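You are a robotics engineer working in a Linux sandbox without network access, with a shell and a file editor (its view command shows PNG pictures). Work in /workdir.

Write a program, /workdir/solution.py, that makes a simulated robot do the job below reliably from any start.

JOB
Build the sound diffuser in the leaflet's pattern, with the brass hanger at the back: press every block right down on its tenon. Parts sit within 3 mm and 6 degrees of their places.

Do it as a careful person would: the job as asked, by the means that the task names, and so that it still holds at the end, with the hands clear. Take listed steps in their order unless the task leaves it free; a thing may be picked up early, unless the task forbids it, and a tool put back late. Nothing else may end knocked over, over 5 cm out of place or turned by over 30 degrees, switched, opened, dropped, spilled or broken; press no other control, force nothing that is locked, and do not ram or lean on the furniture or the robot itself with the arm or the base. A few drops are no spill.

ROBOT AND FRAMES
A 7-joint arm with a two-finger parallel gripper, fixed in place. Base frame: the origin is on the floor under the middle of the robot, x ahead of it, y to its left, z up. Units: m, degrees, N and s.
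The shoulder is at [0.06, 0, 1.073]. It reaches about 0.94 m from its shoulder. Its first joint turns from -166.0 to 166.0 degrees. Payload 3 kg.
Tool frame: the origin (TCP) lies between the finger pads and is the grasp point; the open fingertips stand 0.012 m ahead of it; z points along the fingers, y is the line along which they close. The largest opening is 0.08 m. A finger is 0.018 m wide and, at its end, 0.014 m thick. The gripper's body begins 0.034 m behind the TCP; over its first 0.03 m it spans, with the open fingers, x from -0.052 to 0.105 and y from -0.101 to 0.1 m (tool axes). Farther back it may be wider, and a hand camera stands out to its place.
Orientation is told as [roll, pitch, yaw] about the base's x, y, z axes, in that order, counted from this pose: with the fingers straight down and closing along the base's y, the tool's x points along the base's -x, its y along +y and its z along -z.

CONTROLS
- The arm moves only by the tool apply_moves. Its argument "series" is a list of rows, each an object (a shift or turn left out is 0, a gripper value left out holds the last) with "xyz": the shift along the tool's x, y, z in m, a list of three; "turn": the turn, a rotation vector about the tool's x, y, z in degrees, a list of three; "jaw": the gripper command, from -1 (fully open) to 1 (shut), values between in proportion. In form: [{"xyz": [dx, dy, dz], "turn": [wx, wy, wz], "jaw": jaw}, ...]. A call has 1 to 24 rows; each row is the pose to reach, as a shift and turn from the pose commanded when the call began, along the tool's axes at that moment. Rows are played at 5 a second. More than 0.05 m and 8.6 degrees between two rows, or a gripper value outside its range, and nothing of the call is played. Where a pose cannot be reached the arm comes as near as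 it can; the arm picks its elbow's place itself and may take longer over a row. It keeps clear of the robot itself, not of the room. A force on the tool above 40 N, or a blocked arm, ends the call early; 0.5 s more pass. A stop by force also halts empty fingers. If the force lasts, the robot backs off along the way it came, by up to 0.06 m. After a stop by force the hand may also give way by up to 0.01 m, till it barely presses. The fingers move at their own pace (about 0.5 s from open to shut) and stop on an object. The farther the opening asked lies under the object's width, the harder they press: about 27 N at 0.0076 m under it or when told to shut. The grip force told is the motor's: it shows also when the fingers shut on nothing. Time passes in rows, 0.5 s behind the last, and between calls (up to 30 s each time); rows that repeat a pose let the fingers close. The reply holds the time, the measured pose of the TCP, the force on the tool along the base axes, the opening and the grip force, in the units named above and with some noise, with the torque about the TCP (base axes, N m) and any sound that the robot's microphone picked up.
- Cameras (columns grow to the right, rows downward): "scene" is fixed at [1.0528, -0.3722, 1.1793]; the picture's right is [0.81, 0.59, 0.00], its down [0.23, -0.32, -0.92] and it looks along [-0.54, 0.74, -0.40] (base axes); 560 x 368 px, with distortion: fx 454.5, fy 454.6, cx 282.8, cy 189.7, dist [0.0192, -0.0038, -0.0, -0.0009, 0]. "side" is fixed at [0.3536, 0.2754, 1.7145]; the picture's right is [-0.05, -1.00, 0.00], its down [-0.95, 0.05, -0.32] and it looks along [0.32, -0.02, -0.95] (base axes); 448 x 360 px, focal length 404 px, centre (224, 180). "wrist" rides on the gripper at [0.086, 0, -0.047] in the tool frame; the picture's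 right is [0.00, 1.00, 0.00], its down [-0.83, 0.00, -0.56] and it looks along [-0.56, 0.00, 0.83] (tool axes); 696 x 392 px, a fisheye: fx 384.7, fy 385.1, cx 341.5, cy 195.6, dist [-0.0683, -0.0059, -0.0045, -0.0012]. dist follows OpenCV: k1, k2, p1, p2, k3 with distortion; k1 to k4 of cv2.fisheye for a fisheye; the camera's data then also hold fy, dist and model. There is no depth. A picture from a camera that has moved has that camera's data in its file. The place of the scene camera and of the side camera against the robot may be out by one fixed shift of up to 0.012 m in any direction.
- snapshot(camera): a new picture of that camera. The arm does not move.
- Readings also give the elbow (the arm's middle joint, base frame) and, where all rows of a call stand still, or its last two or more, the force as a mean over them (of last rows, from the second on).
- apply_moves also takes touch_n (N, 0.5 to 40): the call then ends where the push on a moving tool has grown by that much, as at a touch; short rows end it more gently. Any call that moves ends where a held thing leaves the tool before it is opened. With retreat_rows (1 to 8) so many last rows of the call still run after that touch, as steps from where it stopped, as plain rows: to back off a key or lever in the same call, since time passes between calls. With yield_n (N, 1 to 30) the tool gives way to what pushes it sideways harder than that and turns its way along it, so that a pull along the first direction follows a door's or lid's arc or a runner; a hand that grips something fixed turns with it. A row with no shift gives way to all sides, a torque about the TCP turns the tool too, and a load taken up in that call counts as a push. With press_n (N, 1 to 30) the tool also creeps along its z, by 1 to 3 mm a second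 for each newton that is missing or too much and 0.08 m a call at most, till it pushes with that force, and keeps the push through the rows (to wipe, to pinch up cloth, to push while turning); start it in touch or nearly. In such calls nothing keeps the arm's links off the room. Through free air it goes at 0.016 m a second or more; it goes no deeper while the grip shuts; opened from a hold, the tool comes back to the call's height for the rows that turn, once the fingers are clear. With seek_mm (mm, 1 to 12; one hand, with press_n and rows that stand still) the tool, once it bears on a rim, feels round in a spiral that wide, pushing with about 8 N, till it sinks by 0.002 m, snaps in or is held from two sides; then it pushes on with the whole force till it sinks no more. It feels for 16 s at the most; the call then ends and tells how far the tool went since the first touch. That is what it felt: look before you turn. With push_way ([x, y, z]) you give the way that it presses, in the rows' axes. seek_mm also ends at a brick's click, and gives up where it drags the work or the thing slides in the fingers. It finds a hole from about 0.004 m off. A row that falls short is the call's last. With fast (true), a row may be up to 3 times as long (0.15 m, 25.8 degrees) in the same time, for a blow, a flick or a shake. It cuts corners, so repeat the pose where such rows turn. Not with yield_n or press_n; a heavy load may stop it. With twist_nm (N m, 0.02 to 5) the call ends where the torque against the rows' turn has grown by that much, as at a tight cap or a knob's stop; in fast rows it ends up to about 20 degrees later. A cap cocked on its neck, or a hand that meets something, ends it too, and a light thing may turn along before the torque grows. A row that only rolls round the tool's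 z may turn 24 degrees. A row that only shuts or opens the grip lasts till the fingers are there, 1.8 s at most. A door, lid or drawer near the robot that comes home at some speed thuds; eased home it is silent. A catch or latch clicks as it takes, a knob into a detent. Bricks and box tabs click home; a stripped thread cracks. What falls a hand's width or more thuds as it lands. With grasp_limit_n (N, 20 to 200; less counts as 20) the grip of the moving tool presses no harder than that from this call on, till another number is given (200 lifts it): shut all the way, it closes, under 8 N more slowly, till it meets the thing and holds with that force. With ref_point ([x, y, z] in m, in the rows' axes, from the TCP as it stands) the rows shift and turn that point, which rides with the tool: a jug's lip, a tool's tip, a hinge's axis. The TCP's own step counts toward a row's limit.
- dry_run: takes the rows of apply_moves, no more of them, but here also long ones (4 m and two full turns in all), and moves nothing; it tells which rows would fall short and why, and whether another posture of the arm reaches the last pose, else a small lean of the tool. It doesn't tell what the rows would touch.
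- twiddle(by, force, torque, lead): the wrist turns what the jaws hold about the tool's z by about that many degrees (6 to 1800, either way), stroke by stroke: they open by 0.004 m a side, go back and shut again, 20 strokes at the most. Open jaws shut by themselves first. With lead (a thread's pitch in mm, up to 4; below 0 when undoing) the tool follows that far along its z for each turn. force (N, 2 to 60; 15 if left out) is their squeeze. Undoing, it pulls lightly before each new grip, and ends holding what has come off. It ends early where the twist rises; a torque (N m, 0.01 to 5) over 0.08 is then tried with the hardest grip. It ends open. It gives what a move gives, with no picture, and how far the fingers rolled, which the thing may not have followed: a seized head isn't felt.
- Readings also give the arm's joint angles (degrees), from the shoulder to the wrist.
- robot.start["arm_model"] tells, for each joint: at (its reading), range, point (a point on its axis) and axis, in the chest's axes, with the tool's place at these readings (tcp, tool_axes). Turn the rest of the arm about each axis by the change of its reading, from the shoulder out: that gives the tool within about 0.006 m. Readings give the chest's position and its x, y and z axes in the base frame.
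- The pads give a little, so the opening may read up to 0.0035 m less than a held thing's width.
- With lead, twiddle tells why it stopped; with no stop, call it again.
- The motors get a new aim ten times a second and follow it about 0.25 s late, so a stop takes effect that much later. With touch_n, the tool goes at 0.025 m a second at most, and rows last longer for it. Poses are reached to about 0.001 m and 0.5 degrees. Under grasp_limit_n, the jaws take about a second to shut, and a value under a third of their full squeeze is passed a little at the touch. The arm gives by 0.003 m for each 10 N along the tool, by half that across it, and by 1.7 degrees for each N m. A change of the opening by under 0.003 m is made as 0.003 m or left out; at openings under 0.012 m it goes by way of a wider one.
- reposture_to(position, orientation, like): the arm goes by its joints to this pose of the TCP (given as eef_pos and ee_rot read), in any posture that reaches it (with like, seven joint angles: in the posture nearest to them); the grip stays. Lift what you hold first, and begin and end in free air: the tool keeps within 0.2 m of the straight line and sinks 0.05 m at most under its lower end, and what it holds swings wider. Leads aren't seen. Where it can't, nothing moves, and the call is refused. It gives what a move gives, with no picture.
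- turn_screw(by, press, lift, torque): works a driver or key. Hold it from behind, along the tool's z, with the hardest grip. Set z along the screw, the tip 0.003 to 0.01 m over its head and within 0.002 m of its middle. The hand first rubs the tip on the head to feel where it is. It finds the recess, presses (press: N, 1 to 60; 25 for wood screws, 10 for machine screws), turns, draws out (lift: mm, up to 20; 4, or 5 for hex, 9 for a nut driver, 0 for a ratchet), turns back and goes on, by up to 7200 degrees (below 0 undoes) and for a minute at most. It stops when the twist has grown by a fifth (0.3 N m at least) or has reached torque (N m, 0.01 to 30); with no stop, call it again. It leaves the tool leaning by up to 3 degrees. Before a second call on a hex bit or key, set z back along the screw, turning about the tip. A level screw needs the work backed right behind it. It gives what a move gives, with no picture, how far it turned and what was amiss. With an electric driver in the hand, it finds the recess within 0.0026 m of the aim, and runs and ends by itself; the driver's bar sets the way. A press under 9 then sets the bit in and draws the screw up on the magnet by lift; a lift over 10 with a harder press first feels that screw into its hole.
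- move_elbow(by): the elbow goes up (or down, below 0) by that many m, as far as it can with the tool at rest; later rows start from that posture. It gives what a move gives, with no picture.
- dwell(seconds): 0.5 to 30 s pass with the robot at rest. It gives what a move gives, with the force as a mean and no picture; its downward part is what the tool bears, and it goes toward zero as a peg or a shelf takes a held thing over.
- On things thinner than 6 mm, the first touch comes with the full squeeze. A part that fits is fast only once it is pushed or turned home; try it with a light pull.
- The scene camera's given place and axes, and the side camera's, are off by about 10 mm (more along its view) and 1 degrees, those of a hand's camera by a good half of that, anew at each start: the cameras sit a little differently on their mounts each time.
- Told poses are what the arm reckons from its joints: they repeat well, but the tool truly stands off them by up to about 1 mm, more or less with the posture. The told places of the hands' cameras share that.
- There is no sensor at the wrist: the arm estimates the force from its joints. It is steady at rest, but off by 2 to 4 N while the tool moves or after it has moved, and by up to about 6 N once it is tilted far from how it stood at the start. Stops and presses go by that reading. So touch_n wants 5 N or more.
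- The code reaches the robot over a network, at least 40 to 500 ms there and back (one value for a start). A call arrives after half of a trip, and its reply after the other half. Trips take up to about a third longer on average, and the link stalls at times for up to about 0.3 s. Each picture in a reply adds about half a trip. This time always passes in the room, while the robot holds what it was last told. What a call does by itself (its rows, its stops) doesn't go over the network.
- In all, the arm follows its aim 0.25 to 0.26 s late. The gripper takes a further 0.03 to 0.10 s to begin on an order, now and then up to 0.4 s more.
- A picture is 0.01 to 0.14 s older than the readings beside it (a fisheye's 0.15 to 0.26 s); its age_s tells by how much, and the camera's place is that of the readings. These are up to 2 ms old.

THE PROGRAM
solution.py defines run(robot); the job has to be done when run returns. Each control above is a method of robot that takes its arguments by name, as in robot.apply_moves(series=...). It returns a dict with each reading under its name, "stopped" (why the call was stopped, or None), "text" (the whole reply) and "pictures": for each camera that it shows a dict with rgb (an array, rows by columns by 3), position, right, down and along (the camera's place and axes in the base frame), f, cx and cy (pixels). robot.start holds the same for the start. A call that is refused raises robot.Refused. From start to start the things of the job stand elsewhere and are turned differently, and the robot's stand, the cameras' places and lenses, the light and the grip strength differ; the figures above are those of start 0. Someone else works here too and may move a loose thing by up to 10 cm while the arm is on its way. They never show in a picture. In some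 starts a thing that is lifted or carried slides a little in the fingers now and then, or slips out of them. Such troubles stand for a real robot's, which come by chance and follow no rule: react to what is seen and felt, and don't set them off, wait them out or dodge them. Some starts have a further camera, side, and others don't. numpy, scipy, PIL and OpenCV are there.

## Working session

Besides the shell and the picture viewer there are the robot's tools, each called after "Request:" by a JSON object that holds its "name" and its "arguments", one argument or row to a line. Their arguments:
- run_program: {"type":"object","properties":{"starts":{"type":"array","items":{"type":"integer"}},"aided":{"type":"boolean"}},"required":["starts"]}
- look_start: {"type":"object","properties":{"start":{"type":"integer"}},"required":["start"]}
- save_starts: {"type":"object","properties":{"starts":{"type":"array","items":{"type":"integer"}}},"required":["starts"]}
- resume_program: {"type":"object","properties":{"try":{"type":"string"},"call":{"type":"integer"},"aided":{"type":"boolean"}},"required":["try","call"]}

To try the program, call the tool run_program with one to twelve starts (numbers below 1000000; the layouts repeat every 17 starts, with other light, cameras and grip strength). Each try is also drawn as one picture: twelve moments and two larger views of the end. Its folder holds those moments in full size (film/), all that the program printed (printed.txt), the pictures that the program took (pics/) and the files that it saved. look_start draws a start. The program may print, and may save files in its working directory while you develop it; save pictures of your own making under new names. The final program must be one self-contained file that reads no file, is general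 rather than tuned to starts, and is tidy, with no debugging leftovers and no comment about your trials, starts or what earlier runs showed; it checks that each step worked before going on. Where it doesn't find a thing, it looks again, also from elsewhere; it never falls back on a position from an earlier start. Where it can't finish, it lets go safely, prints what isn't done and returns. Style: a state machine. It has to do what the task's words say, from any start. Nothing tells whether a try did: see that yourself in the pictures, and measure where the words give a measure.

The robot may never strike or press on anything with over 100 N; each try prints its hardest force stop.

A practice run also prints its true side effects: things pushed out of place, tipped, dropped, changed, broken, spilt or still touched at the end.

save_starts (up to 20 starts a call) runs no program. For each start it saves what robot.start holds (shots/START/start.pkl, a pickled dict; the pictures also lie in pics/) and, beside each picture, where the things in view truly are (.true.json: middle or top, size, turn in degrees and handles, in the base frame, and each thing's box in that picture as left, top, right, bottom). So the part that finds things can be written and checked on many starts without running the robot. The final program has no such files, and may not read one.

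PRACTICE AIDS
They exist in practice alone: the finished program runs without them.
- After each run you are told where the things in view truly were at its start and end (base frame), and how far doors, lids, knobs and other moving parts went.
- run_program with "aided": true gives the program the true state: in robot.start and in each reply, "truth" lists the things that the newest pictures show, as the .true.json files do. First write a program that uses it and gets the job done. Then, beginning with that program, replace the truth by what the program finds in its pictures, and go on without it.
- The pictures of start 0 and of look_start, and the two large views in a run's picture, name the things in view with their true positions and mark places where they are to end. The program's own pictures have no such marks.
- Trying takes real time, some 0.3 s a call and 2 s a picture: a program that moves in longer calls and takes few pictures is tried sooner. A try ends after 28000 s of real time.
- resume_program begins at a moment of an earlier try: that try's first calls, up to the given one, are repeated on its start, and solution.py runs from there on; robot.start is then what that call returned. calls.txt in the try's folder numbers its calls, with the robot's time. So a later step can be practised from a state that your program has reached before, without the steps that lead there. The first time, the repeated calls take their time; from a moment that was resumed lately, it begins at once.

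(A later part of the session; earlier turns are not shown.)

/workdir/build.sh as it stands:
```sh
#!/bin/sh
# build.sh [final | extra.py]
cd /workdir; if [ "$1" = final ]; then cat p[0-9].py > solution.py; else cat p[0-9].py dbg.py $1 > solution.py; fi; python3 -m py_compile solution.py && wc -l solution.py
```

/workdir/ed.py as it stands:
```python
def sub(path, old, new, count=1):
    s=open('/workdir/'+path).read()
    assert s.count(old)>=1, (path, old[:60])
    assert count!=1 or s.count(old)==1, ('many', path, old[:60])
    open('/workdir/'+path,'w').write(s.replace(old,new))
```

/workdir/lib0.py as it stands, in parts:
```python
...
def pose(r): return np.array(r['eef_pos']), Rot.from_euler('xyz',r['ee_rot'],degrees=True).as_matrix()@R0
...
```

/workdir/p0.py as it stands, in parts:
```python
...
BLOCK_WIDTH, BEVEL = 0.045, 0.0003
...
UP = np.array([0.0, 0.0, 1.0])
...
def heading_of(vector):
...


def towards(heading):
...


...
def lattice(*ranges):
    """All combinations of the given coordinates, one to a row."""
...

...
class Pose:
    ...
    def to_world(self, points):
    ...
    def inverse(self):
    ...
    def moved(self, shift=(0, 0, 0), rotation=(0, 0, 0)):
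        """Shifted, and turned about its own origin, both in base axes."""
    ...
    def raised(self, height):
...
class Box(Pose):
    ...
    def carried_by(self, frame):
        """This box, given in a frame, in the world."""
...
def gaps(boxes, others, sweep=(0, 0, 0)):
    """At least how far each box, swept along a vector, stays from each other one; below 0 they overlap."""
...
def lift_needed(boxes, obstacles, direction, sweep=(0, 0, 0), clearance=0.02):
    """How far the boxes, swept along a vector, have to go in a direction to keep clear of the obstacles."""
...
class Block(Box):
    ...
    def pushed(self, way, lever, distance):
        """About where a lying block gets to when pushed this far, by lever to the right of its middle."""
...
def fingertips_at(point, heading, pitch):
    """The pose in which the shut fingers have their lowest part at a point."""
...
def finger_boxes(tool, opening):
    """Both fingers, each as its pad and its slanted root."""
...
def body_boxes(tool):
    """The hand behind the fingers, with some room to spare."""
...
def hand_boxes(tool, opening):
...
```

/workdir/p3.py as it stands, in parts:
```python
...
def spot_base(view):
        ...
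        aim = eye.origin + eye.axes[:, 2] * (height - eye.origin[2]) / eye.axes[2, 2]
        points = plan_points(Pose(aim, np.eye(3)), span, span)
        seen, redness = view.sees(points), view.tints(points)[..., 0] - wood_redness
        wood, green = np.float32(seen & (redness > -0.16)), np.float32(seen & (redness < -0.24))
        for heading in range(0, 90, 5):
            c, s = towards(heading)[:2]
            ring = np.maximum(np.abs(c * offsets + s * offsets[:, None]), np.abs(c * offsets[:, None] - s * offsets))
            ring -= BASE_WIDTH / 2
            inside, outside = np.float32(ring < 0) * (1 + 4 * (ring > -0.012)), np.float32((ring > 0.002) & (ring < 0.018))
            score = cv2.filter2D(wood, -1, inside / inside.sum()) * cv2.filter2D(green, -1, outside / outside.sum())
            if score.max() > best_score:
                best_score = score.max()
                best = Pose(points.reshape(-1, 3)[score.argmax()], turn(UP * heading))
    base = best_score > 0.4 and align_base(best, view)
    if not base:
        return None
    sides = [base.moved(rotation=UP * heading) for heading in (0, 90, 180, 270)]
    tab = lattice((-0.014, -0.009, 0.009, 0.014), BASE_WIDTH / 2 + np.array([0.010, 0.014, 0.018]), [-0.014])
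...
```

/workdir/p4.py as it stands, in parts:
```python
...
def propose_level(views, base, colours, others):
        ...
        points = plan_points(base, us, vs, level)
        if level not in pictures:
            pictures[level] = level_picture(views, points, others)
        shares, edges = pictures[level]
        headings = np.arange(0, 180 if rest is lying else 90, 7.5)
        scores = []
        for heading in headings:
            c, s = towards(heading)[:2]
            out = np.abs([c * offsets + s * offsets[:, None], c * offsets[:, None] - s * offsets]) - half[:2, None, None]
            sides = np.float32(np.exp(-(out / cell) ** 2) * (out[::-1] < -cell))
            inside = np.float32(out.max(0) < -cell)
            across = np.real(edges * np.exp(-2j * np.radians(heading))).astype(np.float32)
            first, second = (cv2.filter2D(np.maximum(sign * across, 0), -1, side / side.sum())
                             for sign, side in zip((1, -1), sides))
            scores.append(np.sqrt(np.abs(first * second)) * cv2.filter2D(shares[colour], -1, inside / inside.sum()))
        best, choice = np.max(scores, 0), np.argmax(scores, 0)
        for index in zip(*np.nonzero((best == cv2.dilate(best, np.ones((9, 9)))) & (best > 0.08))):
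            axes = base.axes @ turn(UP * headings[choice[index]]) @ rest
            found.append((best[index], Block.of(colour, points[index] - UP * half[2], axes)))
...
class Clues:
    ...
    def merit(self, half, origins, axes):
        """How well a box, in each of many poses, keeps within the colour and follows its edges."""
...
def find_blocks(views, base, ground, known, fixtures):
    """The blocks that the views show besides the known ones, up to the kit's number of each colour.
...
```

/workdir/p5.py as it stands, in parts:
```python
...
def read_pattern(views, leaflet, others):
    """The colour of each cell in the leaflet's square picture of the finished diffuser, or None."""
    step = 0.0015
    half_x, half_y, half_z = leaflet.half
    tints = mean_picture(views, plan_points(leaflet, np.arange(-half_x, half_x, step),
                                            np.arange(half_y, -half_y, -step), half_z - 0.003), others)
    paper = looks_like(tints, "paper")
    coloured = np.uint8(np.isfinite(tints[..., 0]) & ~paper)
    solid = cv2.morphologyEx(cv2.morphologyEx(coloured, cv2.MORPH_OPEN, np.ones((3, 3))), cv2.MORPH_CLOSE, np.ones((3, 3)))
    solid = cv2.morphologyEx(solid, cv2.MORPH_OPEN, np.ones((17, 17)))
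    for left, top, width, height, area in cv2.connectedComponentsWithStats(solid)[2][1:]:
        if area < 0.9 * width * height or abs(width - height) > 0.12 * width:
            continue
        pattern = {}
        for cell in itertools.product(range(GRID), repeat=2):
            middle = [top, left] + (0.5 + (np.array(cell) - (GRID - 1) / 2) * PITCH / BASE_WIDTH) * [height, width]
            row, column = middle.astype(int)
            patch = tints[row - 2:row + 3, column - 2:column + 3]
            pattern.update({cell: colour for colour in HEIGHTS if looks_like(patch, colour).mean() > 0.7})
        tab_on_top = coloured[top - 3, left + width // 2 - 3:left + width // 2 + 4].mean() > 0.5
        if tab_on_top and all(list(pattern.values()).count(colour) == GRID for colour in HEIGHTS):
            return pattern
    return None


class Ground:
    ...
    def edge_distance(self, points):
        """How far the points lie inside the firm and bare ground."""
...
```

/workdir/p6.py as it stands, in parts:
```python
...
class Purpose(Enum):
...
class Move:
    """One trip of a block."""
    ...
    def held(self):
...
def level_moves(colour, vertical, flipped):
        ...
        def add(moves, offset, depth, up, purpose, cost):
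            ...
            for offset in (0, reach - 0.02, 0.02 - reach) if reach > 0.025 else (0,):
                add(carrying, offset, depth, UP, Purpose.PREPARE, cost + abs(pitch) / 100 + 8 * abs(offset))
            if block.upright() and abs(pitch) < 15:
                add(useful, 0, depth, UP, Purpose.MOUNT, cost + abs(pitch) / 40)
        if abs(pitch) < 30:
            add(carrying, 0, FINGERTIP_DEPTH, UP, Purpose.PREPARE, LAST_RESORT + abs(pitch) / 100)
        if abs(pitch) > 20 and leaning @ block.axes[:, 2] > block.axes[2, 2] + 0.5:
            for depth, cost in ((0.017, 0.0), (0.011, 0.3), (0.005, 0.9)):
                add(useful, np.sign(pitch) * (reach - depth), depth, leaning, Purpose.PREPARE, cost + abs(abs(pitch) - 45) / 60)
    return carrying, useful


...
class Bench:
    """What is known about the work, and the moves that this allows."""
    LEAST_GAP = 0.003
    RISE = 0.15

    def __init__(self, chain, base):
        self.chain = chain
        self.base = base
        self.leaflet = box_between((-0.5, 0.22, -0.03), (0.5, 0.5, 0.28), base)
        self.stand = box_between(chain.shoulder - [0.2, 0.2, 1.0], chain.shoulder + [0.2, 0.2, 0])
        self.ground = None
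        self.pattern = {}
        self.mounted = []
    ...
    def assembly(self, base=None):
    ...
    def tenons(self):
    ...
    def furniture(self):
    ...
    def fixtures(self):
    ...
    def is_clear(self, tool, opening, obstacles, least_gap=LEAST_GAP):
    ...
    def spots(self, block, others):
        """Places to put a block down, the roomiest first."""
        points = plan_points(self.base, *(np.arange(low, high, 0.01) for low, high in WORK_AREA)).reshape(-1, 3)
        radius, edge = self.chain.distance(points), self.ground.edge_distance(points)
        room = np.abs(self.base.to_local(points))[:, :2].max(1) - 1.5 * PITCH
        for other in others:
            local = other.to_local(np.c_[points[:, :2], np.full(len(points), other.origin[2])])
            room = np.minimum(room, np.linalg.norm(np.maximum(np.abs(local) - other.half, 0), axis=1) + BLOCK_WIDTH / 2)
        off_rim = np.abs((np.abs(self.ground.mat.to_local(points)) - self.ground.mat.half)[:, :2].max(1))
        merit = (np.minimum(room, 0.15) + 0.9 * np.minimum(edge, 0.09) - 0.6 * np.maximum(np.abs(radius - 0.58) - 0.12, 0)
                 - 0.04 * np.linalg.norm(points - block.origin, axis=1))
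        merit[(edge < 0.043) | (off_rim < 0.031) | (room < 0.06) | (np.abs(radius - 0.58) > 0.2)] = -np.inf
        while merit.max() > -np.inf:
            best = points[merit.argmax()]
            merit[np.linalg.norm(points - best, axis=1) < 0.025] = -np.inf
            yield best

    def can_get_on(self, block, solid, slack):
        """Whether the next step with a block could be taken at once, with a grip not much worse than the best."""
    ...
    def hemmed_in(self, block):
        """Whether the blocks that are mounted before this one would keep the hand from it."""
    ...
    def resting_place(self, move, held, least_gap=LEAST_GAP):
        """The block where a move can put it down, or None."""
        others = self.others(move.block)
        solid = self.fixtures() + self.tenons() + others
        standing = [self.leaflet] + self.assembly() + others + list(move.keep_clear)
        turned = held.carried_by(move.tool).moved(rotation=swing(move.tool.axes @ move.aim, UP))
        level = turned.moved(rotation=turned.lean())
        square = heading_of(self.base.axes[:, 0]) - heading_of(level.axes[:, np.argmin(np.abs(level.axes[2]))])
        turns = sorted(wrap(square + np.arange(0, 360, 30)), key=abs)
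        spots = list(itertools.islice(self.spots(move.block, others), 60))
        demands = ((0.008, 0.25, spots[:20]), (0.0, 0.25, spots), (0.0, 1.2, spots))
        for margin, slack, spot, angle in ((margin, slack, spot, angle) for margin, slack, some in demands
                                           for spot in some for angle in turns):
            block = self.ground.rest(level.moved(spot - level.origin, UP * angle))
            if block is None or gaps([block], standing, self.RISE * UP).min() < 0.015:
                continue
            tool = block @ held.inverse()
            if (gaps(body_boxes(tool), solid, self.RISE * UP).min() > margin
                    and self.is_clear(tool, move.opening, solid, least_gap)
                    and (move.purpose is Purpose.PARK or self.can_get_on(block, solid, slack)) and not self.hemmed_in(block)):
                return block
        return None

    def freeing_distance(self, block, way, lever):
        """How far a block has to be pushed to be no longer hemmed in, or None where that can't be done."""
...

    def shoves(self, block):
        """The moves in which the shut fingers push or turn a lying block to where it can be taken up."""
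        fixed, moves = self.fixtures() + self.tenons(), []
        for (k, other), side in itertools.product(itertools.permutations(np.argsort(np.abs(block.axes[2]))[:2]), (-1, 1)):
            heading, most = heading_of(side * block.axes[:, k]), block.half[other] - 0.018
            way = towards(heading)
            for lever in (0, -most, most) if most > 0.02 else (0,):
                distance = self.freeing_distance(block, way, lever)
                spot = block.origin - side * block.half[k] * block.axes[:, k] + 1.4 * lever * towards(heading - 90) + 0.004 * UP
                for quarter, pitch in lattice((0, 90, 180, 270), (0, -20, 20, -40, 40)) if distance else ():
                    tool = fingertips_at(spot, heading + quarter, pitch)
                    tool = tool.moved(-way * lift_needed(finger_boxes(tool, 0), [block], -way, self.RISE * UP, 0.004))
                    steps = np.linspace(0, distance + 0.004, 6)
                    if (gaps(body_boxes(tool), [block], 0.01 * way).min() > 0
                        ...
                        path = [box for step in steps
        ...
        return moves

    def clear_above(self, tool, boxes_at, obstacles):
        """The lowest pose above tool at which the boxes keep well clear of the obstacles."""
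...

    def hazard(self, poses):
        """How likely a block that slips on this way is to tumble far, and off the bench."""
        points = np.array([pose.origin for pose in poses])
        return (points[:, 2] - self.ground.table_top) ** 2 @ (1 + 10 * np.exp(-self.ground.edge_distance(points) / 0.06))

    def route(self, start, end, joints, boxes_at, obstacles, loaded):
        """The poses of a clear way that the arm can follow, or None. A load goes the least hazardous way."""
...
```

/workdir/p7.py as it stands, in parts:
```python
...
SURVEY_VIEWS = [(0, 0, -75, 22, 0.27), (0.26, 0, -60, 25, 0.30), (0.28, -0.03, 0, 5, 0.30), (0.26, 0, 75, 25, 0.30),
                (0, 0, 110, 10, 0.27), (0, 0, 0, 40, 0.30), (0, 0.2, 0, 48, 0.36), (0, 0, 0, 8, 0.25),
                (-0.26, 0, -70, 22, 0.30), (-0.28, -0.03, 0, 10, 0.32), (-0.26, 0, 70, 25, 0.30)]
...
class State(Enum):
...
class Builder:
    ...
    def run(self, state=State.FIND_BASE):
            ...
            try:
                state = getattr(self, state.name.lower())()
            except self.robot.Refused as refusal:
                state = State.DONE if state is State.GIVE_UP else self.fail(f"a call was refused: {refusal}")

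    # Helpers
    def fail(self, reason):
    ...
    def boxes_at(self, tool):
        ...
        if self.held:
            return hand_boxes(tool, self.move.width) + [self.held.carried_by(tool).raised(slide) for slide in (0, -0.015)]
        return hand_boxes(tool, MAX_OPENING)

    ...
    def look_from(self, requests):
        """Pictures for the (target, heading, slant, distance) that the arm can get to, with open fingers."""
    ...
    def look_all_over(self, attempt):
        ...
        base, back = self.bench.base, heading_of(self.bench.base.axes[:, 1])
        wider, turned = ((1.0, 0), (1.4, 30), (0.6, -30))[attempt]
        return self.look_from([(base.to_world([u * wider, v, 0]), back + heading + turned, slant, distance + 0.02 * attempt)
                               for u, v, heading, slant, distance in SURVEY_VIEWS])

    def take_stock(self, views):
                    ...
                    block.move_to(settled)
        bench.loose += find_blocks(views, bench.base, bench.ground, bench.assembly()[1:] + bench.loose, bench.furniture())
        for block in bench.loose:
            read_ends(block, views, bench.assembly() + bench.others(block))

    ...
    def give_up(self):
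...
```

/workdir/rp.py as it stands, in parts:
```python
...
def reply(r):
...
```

```bash
cd /workdir && for x in "018_start206 SETBACK.4" "018_start209 SETBACK.1" "018_start210 SETBACK.1" "018_start208 SETBACK.1" "018_start208 SETBACK.3" "018_start200 SETBACK.1" "018_start200 SETBACK.2" "018_start202 SETBACK.1"; do set -- $x; echo "== $1"; grep -B5 -A4 "$2 " runs/$1/log.txt | cut -c1-330; done
```

```text
== 018_start206
INSPECT>PLAN #231 13s q[19 59 -13 78] 
PLAN>INSPECT #231 0s q[19 59 -13 78] 
INSPECT>PLAN #235 5s q[31 160 11 25] 
PLAN>APPROACH #235 2s q[31 160 11 25] MOUNT teal [400 -120 1] h45 p0 cost0.0
APPROACH>GRASP #239 6s q[-10 84 8 54] 
    SETBACK 4 at line grasp1769
GRASP>SEARCH #244 5s q[-9 81 10 46] 
SEARCH>PLAN #255 25s q[-1 82 -2 64] lacking [] c[-165 1 23] c[-166 -79 23] o[244 -80 35] o_?[-329 16 5] c[-243 -79 23] c_?[-230 -12 5] o_?[-254 109 5] t_[-167 68 4] t_[-316 -109 4]L4 o[-450 -137 27] t[236 -0 10] t[425 -174 2]
PLAN>APPROACH #255 2s q[-1 82 -2 64] MOUNT teal [425 -174 2] h38 p0 cost0.0
APPROACH>GRASP #258 9s q[-6 88 4 53] 
== 018_start209
    hand [0.1 0.3 27.1] d[-0.0 0.2 0.0] rot[-0.0 -0.1 -0.0] ev0.78
     call 337 apply_moves {'touch_n': 6} z0.8215 F [0.5 0.9 -0.7] w0.0446 stopped in row 6: touch
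SET_DOWN>PLAN #339 8s q[-7 92 5 51] 
PLAN>APPROACH #339 0s q[-7 92 5 51] PREPARE teal_ [-155 104 5] h203 p0 cost2.8
APPROACH>GRASP #344 5s q[19 72 -16 61] 
    SETBACK 1 at line grasp1769
GRASP>SEARCH #350 5s q[16 71 -17 51] 
SEARCH>PLAN #362 18s q[3 66 -4 71] lacking [] c[-166 -1 22] c[-166 -81 22] c[-244 -80 22] c[-244 -0 22] o[399 -141 26] o[-451 -166 26] o[230 -60 34] o[-400 -10 26] t_?[-210 71 4]
PLAN>INSPECT #362 0s q[3 66 -4 71] 
INSPECT>PLAN #364 4s q[13 54 -8 75] 
== 018_start210
INSERT>PRESS #46 18s q[-8 131 12 22] 
     call 51 apply_moves {'touch_n': 22} z0.8083 F [0.8 1.4 -0.6] w0.0000 stopped in row 18: touch heard: snap
PRESS>PLAN #52 10s q[-13 132 4 36] 
PLAN>APPROACH #52 3s q[-13 132 4 36] MOUNT black [244 80 -3] h48 p0 cost0.5
APPROACH>GRASP #55 5s q[2 67 -2 61] 
    SETBACK 1 at line grasp1769
GRASP>SEARCH #60 7s q[2 64 -2 52] 
SEARCH>PLAN #70 22s q[6 63 -7 72] lacking [] o[165 -80 35] c[-167 -80 22] c[-166 -0 22] o[243 -80 34] t_[146 98 4] b[165 -0 -3] c[-244 -80 22] o[-323 -0 34] o[-244 80 34] t[-166 80 10] c_?[-246 -10 5] t[243 0 9] t[-324 -80 9]L3 b[322 -80 -2] b[318 95 -3]
PLAN>APPROACH #70 1s q[6 63 -7 72] MOUNT black [322 -80 -2] h133 p-12 cost0.3
APPROACH>GRASP #74 7s q[16 77 -3 67] 
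== 018_start208
FIND_BASE>SURVEY #2 12s q[-11 121 -1 71] 
SURVEY>PLAN #31 113s q[19 132 -2 50] lacking [] o[166 -80 35] c[-166 -80 23] c[-166 -0 23] o[244 -80 35] t[166 80 10] o[-244 80 35] c[-244 -80 23] t_[-146 125 5] b[174 16 -3] o[-322 0 35] b[244 80 -3] c_?[-242 -14 5] t[244 0 10] t_?[-315 -103 5] b[322 -80 -1] b[322 0 -2] cam [4.7 -0.4 0.0] [-0.0 -0.6 -0.2] cast [0.25 -0.38 4.93]
PLAN>APPROACH #31 2s q[19 132 -2 50] MOUNT black [322 0 -2] h-49 p0 cost0.0
APPROACH>GRASP #35 16s q[-15 105 10 46] 
     call 39 apply_moves {'touch_n': 8.0} z0.7908 F [0.8 -1.1 2.5] w0.0567 stopped in row 4: touch
    SETBACK 1 at line grasp1765
GRASP>SEARCH #39 7s q[-12 103 12 37] 
SEARCH>PLAN #50 29s q[-1 103 -3 57] lacking [] o[166 -80 35] c[-166 -80 23] c[-166 -0 23] o[244 -80 35] t[166 80 10] o[-244 80 35] c[-244 -80 23] t_[-146 125 5] b[174 16 -3] o[-322 0 35] b[244 80 -3] c_?[-242 -14 5] t[244 0 10] t_?[-315 -103 5] b[322 -80 -1] b[313 55 -3]
PLAN>APPROACH #50 5s q[-1 103 -3 57] MOUNT black [313 55 -3] h137 p0 cost0.0
APPROACH>GRASP #53 16s q[8 95 -6 50] 
== 018_start208
PLAN>APPROACH #341 1s q[6 135 40 39] PREPARE teal_ [-430 -120 -4] h164 p45 cost1.3
APPROACH>GRASP #346 5s q[18 112 -46 77] 
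GRASP>CARRY #351 4s q[13 114 -54 66] 
    hand [3.8 0.6 18.1] d[0.1 0.6 -1.0] rot[-0.2 -0.0 0.1] ev0.78
    NO ROUTE
    SETBACK 3 at line carry1792
CARRY>CARRY #353 4s q[15 116 -52 68] to None [-430 -120 1]
    hand [3.9 0.5 18.2] d[0.1 -0.1 0.1] rot[0.0 0.1 -0.0] ev0.78
CARRY>SET_DOWN #357 8s q[18 83 -24 95] to None [-410 -60 1]
    hand [3.7 0.5 18.0] d[-0.2 -0.0 -0.2] rot[0.0 -0.5 0.0] ev0.77
== 018_start200
     call 48 apply_moves {'touch_n': 12} z0.7842 F [-1.1 -0.8 6.6] w0.0449 
INSERT>PRESS #49 43s q[15 120 -18 28] 
     call 55 apply_moves {'touch_n': 22} z0.8090 F [-0.1 0.5 2.0] w0.0000 stopped in row 19: touch heard: snap
PRESS>PLAN #56 11s q[20 122 -11 39] 
PLAN>APPROACH #56 1s q[20 122 -11 39] MOUNT black [322 -81 -2] h133 p-11 cost0.3
    SETBACK 1 at line approach1752
APPROACH>SEARCH #60 6s q[29 132 5 44] 
SEARCH>PLAN #74 22s q[16 112 -8 54] lacking [] o[167 -81 35] c[-166 -1 22] c[-166 -81 23] b[155 -9 -3] b[244 79 -3] o[244 -80 35] t_[150 91 4] c[-243 -1 22] c[-243 -81 23] o[-244 79 35] o_?[-326 19 5] t_?[-149 67 5] t[244 -0 10] b[322 -81 -2] t[-322 -81 9]
PLAN>APPROACH #74 1s q[16 112 -8 54] MOUNT black [322 -81 -2] h133 p-11 cost0.3
APPROACH>GRASP #77 7s q[-7 132 16 45] 
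== 018_start200
     call 252 apply_moves {'touch_n': 12} z0.7974 F [1.0 -1.3 6.4] w0.0446 
INSERT>PRESS #253 13s q[-2 145 -0 18] 
     call 258 apply_moves {'touch_n': 22} z0.8338 F [0.6 1.5 1.7] w0.0000 stopped in row 17: touch heard: snap
PRESS>PLAN #259 7s q[-0 147 -0 32] 
PLAN>APPROACH #259 1s q[-0 147 -0 32] PREPARE teal_ [409 90 -4] h195 p-25 cost1.3
    SETBACK 2 at line approach1752
APPROACH>SEARCH #262 7s q[-9 49 7 96] 
SEARCH>PLAN #304 92s q[25 120 -7 53] lacking [] c[-166 0 22] c[-166 -80 23] o[243 -81 35] c[-244 0 22] o[-244 80 35] o_?[-327 21 5] t_[-149 68 5] o[400 -79 26] c[229 70 22] t_?[408 92 -4]
PLAN>INSPECT #304 0s q[25 120 -7 53] 
INSPECT>PLAN #307 12s q[-4 130 1 27] 
== 018_start202
     call 241 apply_moves {'touch_n': 12} z0.7974 F [0.7 0.9 4.8] w0.0445 
INSERT>PRESS #242 12s q[-11 119 30 19] 
     call 248 apply_moves {'touch_n': 22} z0.8332 F [-1.4 -0.5 1.7] w0.0000 stopped in row 19: touch heard: snap
PRESS>PLAN #249 9s q[-22 113 14 44] 
PLAN>APPROACH #249 1s q[-22 113 14 44] PREPARE teal_ [-323 -125 4] h13 p4 cost2.7
    SETBACK 1 at line approach1748
APPROACH>SEARCH #252 4s q[-7 142 9 36] 
SEARCH>PLAN #263 13s q[-27 141 -8 47] lacking [] c[-166 -1 23] c[-166 -81 23] o[244 -79 35] c[-244 -81 23] c[-244 -1 22] o[-322 -1 35] t_[-321 -123 4] o[-411 128 26] o[401 -108 26]
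PLAN>APPROACH #263 1s q[-27 141 -8 47] PARK cream [-244 -81 23] h138 p0 cost0.5
APPROACH>GRASP #267 4s q[-34 141 8 32] 
```

```bash
cd /workdir && ./build.sh final && awk 'length>120{print FILENAME":"FNR": "length}' p?.py; python3 - <<'E'
import ast,re,collections
s=open('/workdir/solution.py').read(); t=ast.parse(s)
words=collections.Counter(re.findall(r'\w+',s))
for n in ast.walk(t):
    names=[]
    if isinstance(n,(ast.FunctionDef,ast.ClassDef)): names=[n.name]
    if isinstance(n,ast.Name) and isinstance(n.ctx,ast.Store): names=[n.id]
    if isinstance(n,ast.Attribute) and isinstance(n.ctx,ast.Store): names=[n.attr]
    if isinstance(n,ast.arg): names=[n.arg]
    if isinstance(n,ast.alias): names=[n.asname or n.name]
    for x in names:
        if words[x]<2: print('once',x,getattr(n,'lineno',0))
E
grep -n "\.force\b\|self.stand\|setbacks" p?.py; python3 -m pyflakes solution.py; cat build.sh
```

```text
1958 solution.py
p3.py:74: 123
p4.py:83: 121
p5.py:64: 123
p6.py:72: 128
p6.py:227: 122
p6.py:271: 126
p6.py:289: 122
p6.py:294: 128
p6.py:303: 121
p6.py:314: 121
p7.py:93: 122
p7.py:127: 124
p7.py:142: 122
pp.py:3: 232
once __matmul__ 111
once find_base 1711
once plan 1755
once inspect 1774
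once approach 1788
once grasp 1824
once set_down 1858
once press 1905
once check 1928
once give_up 1943
p0.py:194:    setbacks: int = 0
p1.py:123:        self.force = np.array(reply["force"])
p6.py:30:    setbacks: int = 0
p6.py:92:        self.stand = box_between(chain.shoulder - [0.2, 0.2, 1.0], chain.shoulder + [0.2, 0.2, 0])
p6.py:116:        return [self.leaflet, self.stand, base_box(self.base)] + ground
p6.py:194:                cost += move.block.setbacks * self.chance.uniform(0.2, 0.6)
p7.py:52:        self.setbacks = self.plans = 0
p7.py:57:            if self.setbacks > self.MAX_SETBACKS or self.plans > self.MAX_PLANS:
p7.py:58:                state = self.fail("too many setbacks")
p7.py:72:        self.setbacks += 1
p7.py:75:            self.move.setbacks += 1
p7.py:76:            self.move.block.setbacks += 1
p7.py:199:        views = self.look_from([(place, self.chain.bearing(place) + turned + 15 * (self.setbacks % 3 - 1), slant, 0.3)
p7.py:298:        if move.purpose is Purpose.MOUNT and seen and move.setbacks < 2:
p7.py:305:        self.held.setbacks += self.target is move.block or move.purpose is Purpose.MOUNT and not self.cell
#!/bin/sh
# build.sh [final | extra.py]
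cd /workdir; if [ "$1" = final ]; then cat p[0-9].py > solution.py; else cat p[0-9].py dbg.py $1 > solution.py; fi; python3 -m py_compile solution.py && wc -l solution.py
python3.13: No module named pyflakes
```

```bash
cd /workdir && export OMP_NUM_THREADS=1 && python3 - <<'E'
from ed import sub
sub('p1.py','''        self.force = np.array(reply["force"])
''','')
sub('p3.py','''            inside, outside = np.float32(ring < 0) * (1 + 4 * (ring > -0.012)), np.float32((ring > 0.002) & (ring < 0.018))
''','''            inside = np.float32(ring < 0) * (1 + 4 * (ring > -0.012))
            outside = np.float32((ring > 0.002) & (ring < 0.018))
''')
sub('p4.py','''            out = np.abs([c * offsets + s * offsets[:, None], c * offsets[:, None] - s * offsets]) - half[:2, None, None]
''','''            out = np.abs([c * offsets + s * offsets[:, None], c * offsets[:, None] - s * offsets])
            out -= half[:2, None, None]
''')
sub('p5.py','''    solid = cv2.morphologyEx(cv2.morphologyEx(coloured, cv2.MORPH_OPEN, np.ones((3, 3))), cv2.MORPH_CLOSE, np.ones((3, 3)))
    solid = cv2.morphologyEx(solid, cv2.MORPH_OPEN, np.ones((17, 17)))
''','''    solid = coloured
    for operation, size in ((cv2.MORPH_OPEN, 3), (cv2.MORPH_CLOSE, 3), (cv2.MORPH_OPEN, 17)):
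        solid = cv2.morphologyEx(solid, operation, np.ones((size, size)))
''')
sub('p6.py','''                add(useful, np.sign(pitch) * (reach - depth), depth, leaning, Purpose.PREPARE, cost + abs(abs(pitch) - 45) / 60)
''','''                cost += abs(abs(pitch) - 45) / 60
                add(useful, np.sign(pitch) * (reach - depth), depth, leaning, Purpose.PREPARE, cost)
''')
sub('p6.py','''            room = np.minimum(room, np.linalg.norm(np.maximum(np.abs(local) - other.half, 0), axis=1) + BLOCK_WIDTH / 2)
''','''            outside = np.linalg.norm(np.maximum(np.abs(local) - other.half, 0), axis=1)
            room = np.minimum(room, outside + BLOCK_WIDTH / 2)
''')
sub('p6.py','''        merit = (np.minimum(room, 0.15) + 0.9 * np.minimum(edge, 0.09) - 0.6 * np.maximum(np.abs(radius - 0.58) - 0.12, 0)
                 - 0.04 * np.linalg.norm(points - block.origin, axis=1))
        merit[(edge < 0.043) | (off_rim < 0.031) | (room < 0.06) | (np.abs(radius - 0.58) > 0.2)] = -np.inf
''','''        merit = (np.minimum(room, 0.15) + 0.9 * np.minimum(edge, 0.09) - 0.6 * np.maximum(stretch - 0.12, 0)
                 - 0.04 * np.linalg.norm(points - block.origin, axis=1))
        merit[(edge < 0.043) | (off_rim < 0.031) | (room < 0.06) | (stretch > 0.2)] = -np.inf
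''')
sub('p6.py','''        radius, edge = self.chain.distance(points), self.ground.edge_distance(points)
''','''        stretch, edge = np.abs(self.chain.distance(points) - self.EASY_REACH), self.ground.edge_distance(points)
''')
sub('p6.py','''    RISE = 0.15
''','''    RISE = 0.15        # how far the way up from a place of work has to be free
    EASY_REACH = 0.58
''')
sub('p6.py','''                    and (move.purpose is Purpose.PARK or self.can_get_on(block, solid, slack)) and not self.hemmed_in(block)):
''','''                    and (move.purpose is Purpose.PARK or self.can_get_on(block, solid, slack))
                    and not self.hemmed_in(block)):
''')
s=open('p6.py').read()
a=s.index('    def shoves(self, block):'); b=s.index('    def clear_above(self')
s=s[:a]+'''    def shoves_at(self, block, spot, heading, lever):
        """The moves in which the shut fingers push at a spot on a block's side till it can be taken up."""
        fixed, way = self.fixtures() + self.tenons(), towards(heading)
        distance = self.freeing_distance(block, way, lever)
        if distance is None:
            return
        steps = np.linspace(0, distance + 0.004, 6)
        for quarter, pitch in lattice((0, 90, 180, 270), (0, -20, 20, -40, 40)):
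            tool = fingertips_at(spot, heading + quarter, pitch)
            tool = tool.moved(-way * lift_needed(finger_boxes(tool, 0), [block], -way, self.RISE * UP, 0.004))
            stations = [tool.moved(step * way) for step in steps]
            if (gaps(body_boxes(tool), [block], 0.01 * way).min() > 0
                    and all(self.is_clear(station, 0, fixed) for station in stations)):
                path = [box for station in stations for box in hand_boxes(station, 0)]
                path += [block.pushed(way, lever, step) for step in steps]
                yield Move(block, block.inverse() @ tool, 0.0, steps[-1] * way @ tool.axes, Purpose.SHOVE,
                           5 * distance + abs(pitch) / 100 + 0.3 * bool(lever), path=tuple(path))

    def shoves(self, block):
        """The moves that push a lying block at the middle of a side, or turn it by a push near an end."""
        level = np.argsort(np.abs(block.axes[2]))[:2]
        for (along, across), side in itertools.product((level, level[::-1]), (-1, 1)):
            heading, most = heading_of(side * block.axes[:, along]), block.half[across] - 0.018
            middle = block.origin - side * block.half[along] * block.axes[:, along] + 0.004 * UP
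            for lever in (0, -most, most) if most > 0.02 else (0,):
                yield from self.shoves_at(block, middle + 1.4 * lever * towards(heading - 90), heading, lever)

'''+s[b:]
open('p6.py','w').write(s)
sub('p6.py','''        points = np.array([pose.origin for pose in poses])
        return (points[:, 2] - self.ground.table_top) ** 2 @ (1 + 10 * np.exp(-self.ground.edge_distance(points) / 0.06))
''','''        points = np.array([pose.origin for pose in poses])
        near_edge = np.exp(-self.ground.edge_distance(points) / 0.06)
        return (points[:, 2] - self.ground.table_top) ** 2 @ (1 + 10 * near_edge)
''')
sub('p7.py','''            return hand_boxes(tool, self.move.width) + [self.held.carried_by(tool).raised(slide) for slide in (0, -0.015)]
''','''            block = self.held.carried_by(tool)
            return hand_boxes(tool, self.move.width) + [block, block.raised(-0.015)]
''')
sub('p7.py','''        return self.look_from([(base.to_world([u * wider, v, 0]), back + heading + turned, slant, distance + 0.02 * attempt)
                               for u, v, heading, slant, distance in SURVEY_VIEWS])
''','''        return self.look_from((base.to_world([u * wider, v, 0]), back + heading + turned, slant, distance + farther)
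                              for u, v, heading, slant, distance in SURVEY_VIEWS)
''')
sub('p7.py','''        wider, turned = ((1.0, 0), (1.4, 30), (0.6, -30))[attempt]
''','''        wider, turned, farther = ((1.0, 0, 0.0), (1.4, 30, 0.02), (0.6, -30, 0.04))[attempt]
''')
sub('p7.py','''        bench.loose += find_blocks(views, bench.base, bench.ground, bench.assembly()[1:] + bench.loose, bench.furniture())
''','''        known = bench.assembly()[1:] + bench.loose
        bench.loose += find_blocks(views, bench.base, bench.ground, known, bench.furniture())
''')
sub('p7.py','''            except self.robot.Refused as refusal:
                state = State.DONE if state is State.GIVE_UP else self.fail(f"a call was refused: {refusal}")
''','''            except (self.robot.Refused, ValueError, cv2.error) as error:
                state = State.DONE if state is State.GIVE_UP else self.fail(f"{state.name} broke off ({error})")
''')
E
./build.sh && awk 'length>120{print FILENAME":"FNR": "length}' p[0-9].py; python3 t_shove.py 018_start206 1 50; sed -n '/def give_up/,$p' p7.py
```

```text
2059 solution.py
SHOVE orange 1 u-125 v112 h71 hem True 1.2s p0 shift[8 23 -0]
SHOVE cream 3 u154 v78 h124 hem True 1.0s p0 shift[13 -20 0]
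NONE orange 2 u27 v172 h0 hem True 0.6s 
SHOVE cream 3 u167 v-45 h68 hem True 1.7s p20 shift[31 78 0]
{'PREPARE': 45, 'PARK': 1, 'SHOVE': 3, 'NONE': 1}
    def give_up(self):
        if self.held:
            goal = self.move.block @ self.held.inverse()
            self.travel(self.above(goal))
            self.arm.go(self.arm.aim.raised(goal.origin[2] - self.arm.aim.origin[2]), touch_n=self.GUARD)
            self.let_go(self.move.opening)
        if self.bench:
            self.arm.go(self.above(self.arm.aim).raised(0.05))
        free = self.bench and [f"{colour} at row {row + 1}, column {column + 1}" for (row, column), colour
                               in self.bench.pattern.items() if (row, column) not in self.bench.mounted]
        print(f"Stopped, as {self.reason}. Not mounted: {'; '.join(free) if free else 'all blocks'}.")
        return State.DONE


def run(robot):
    Builder(robot).run()
```

```bash
cd /workdir && python3 - <<'E'
from ed import sub
s=open('p7.py').read()
a=s.index('        free = self.bench and ['); b=s.index('        return State.DONE\n\n\ndef run')
report=s[a:b]; s=s[:a]+s[b:]
s=s.replace('    def give_up(self):\n','    def give_up(self):\n        """Tells what isn\'t done, puts a held block back, and lifts the hand clear."""\n'+report)
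open('p7.py','w').write(s)
E
./build.sh; cp p?.py bak3/
```

```text
2060 solution.py
```

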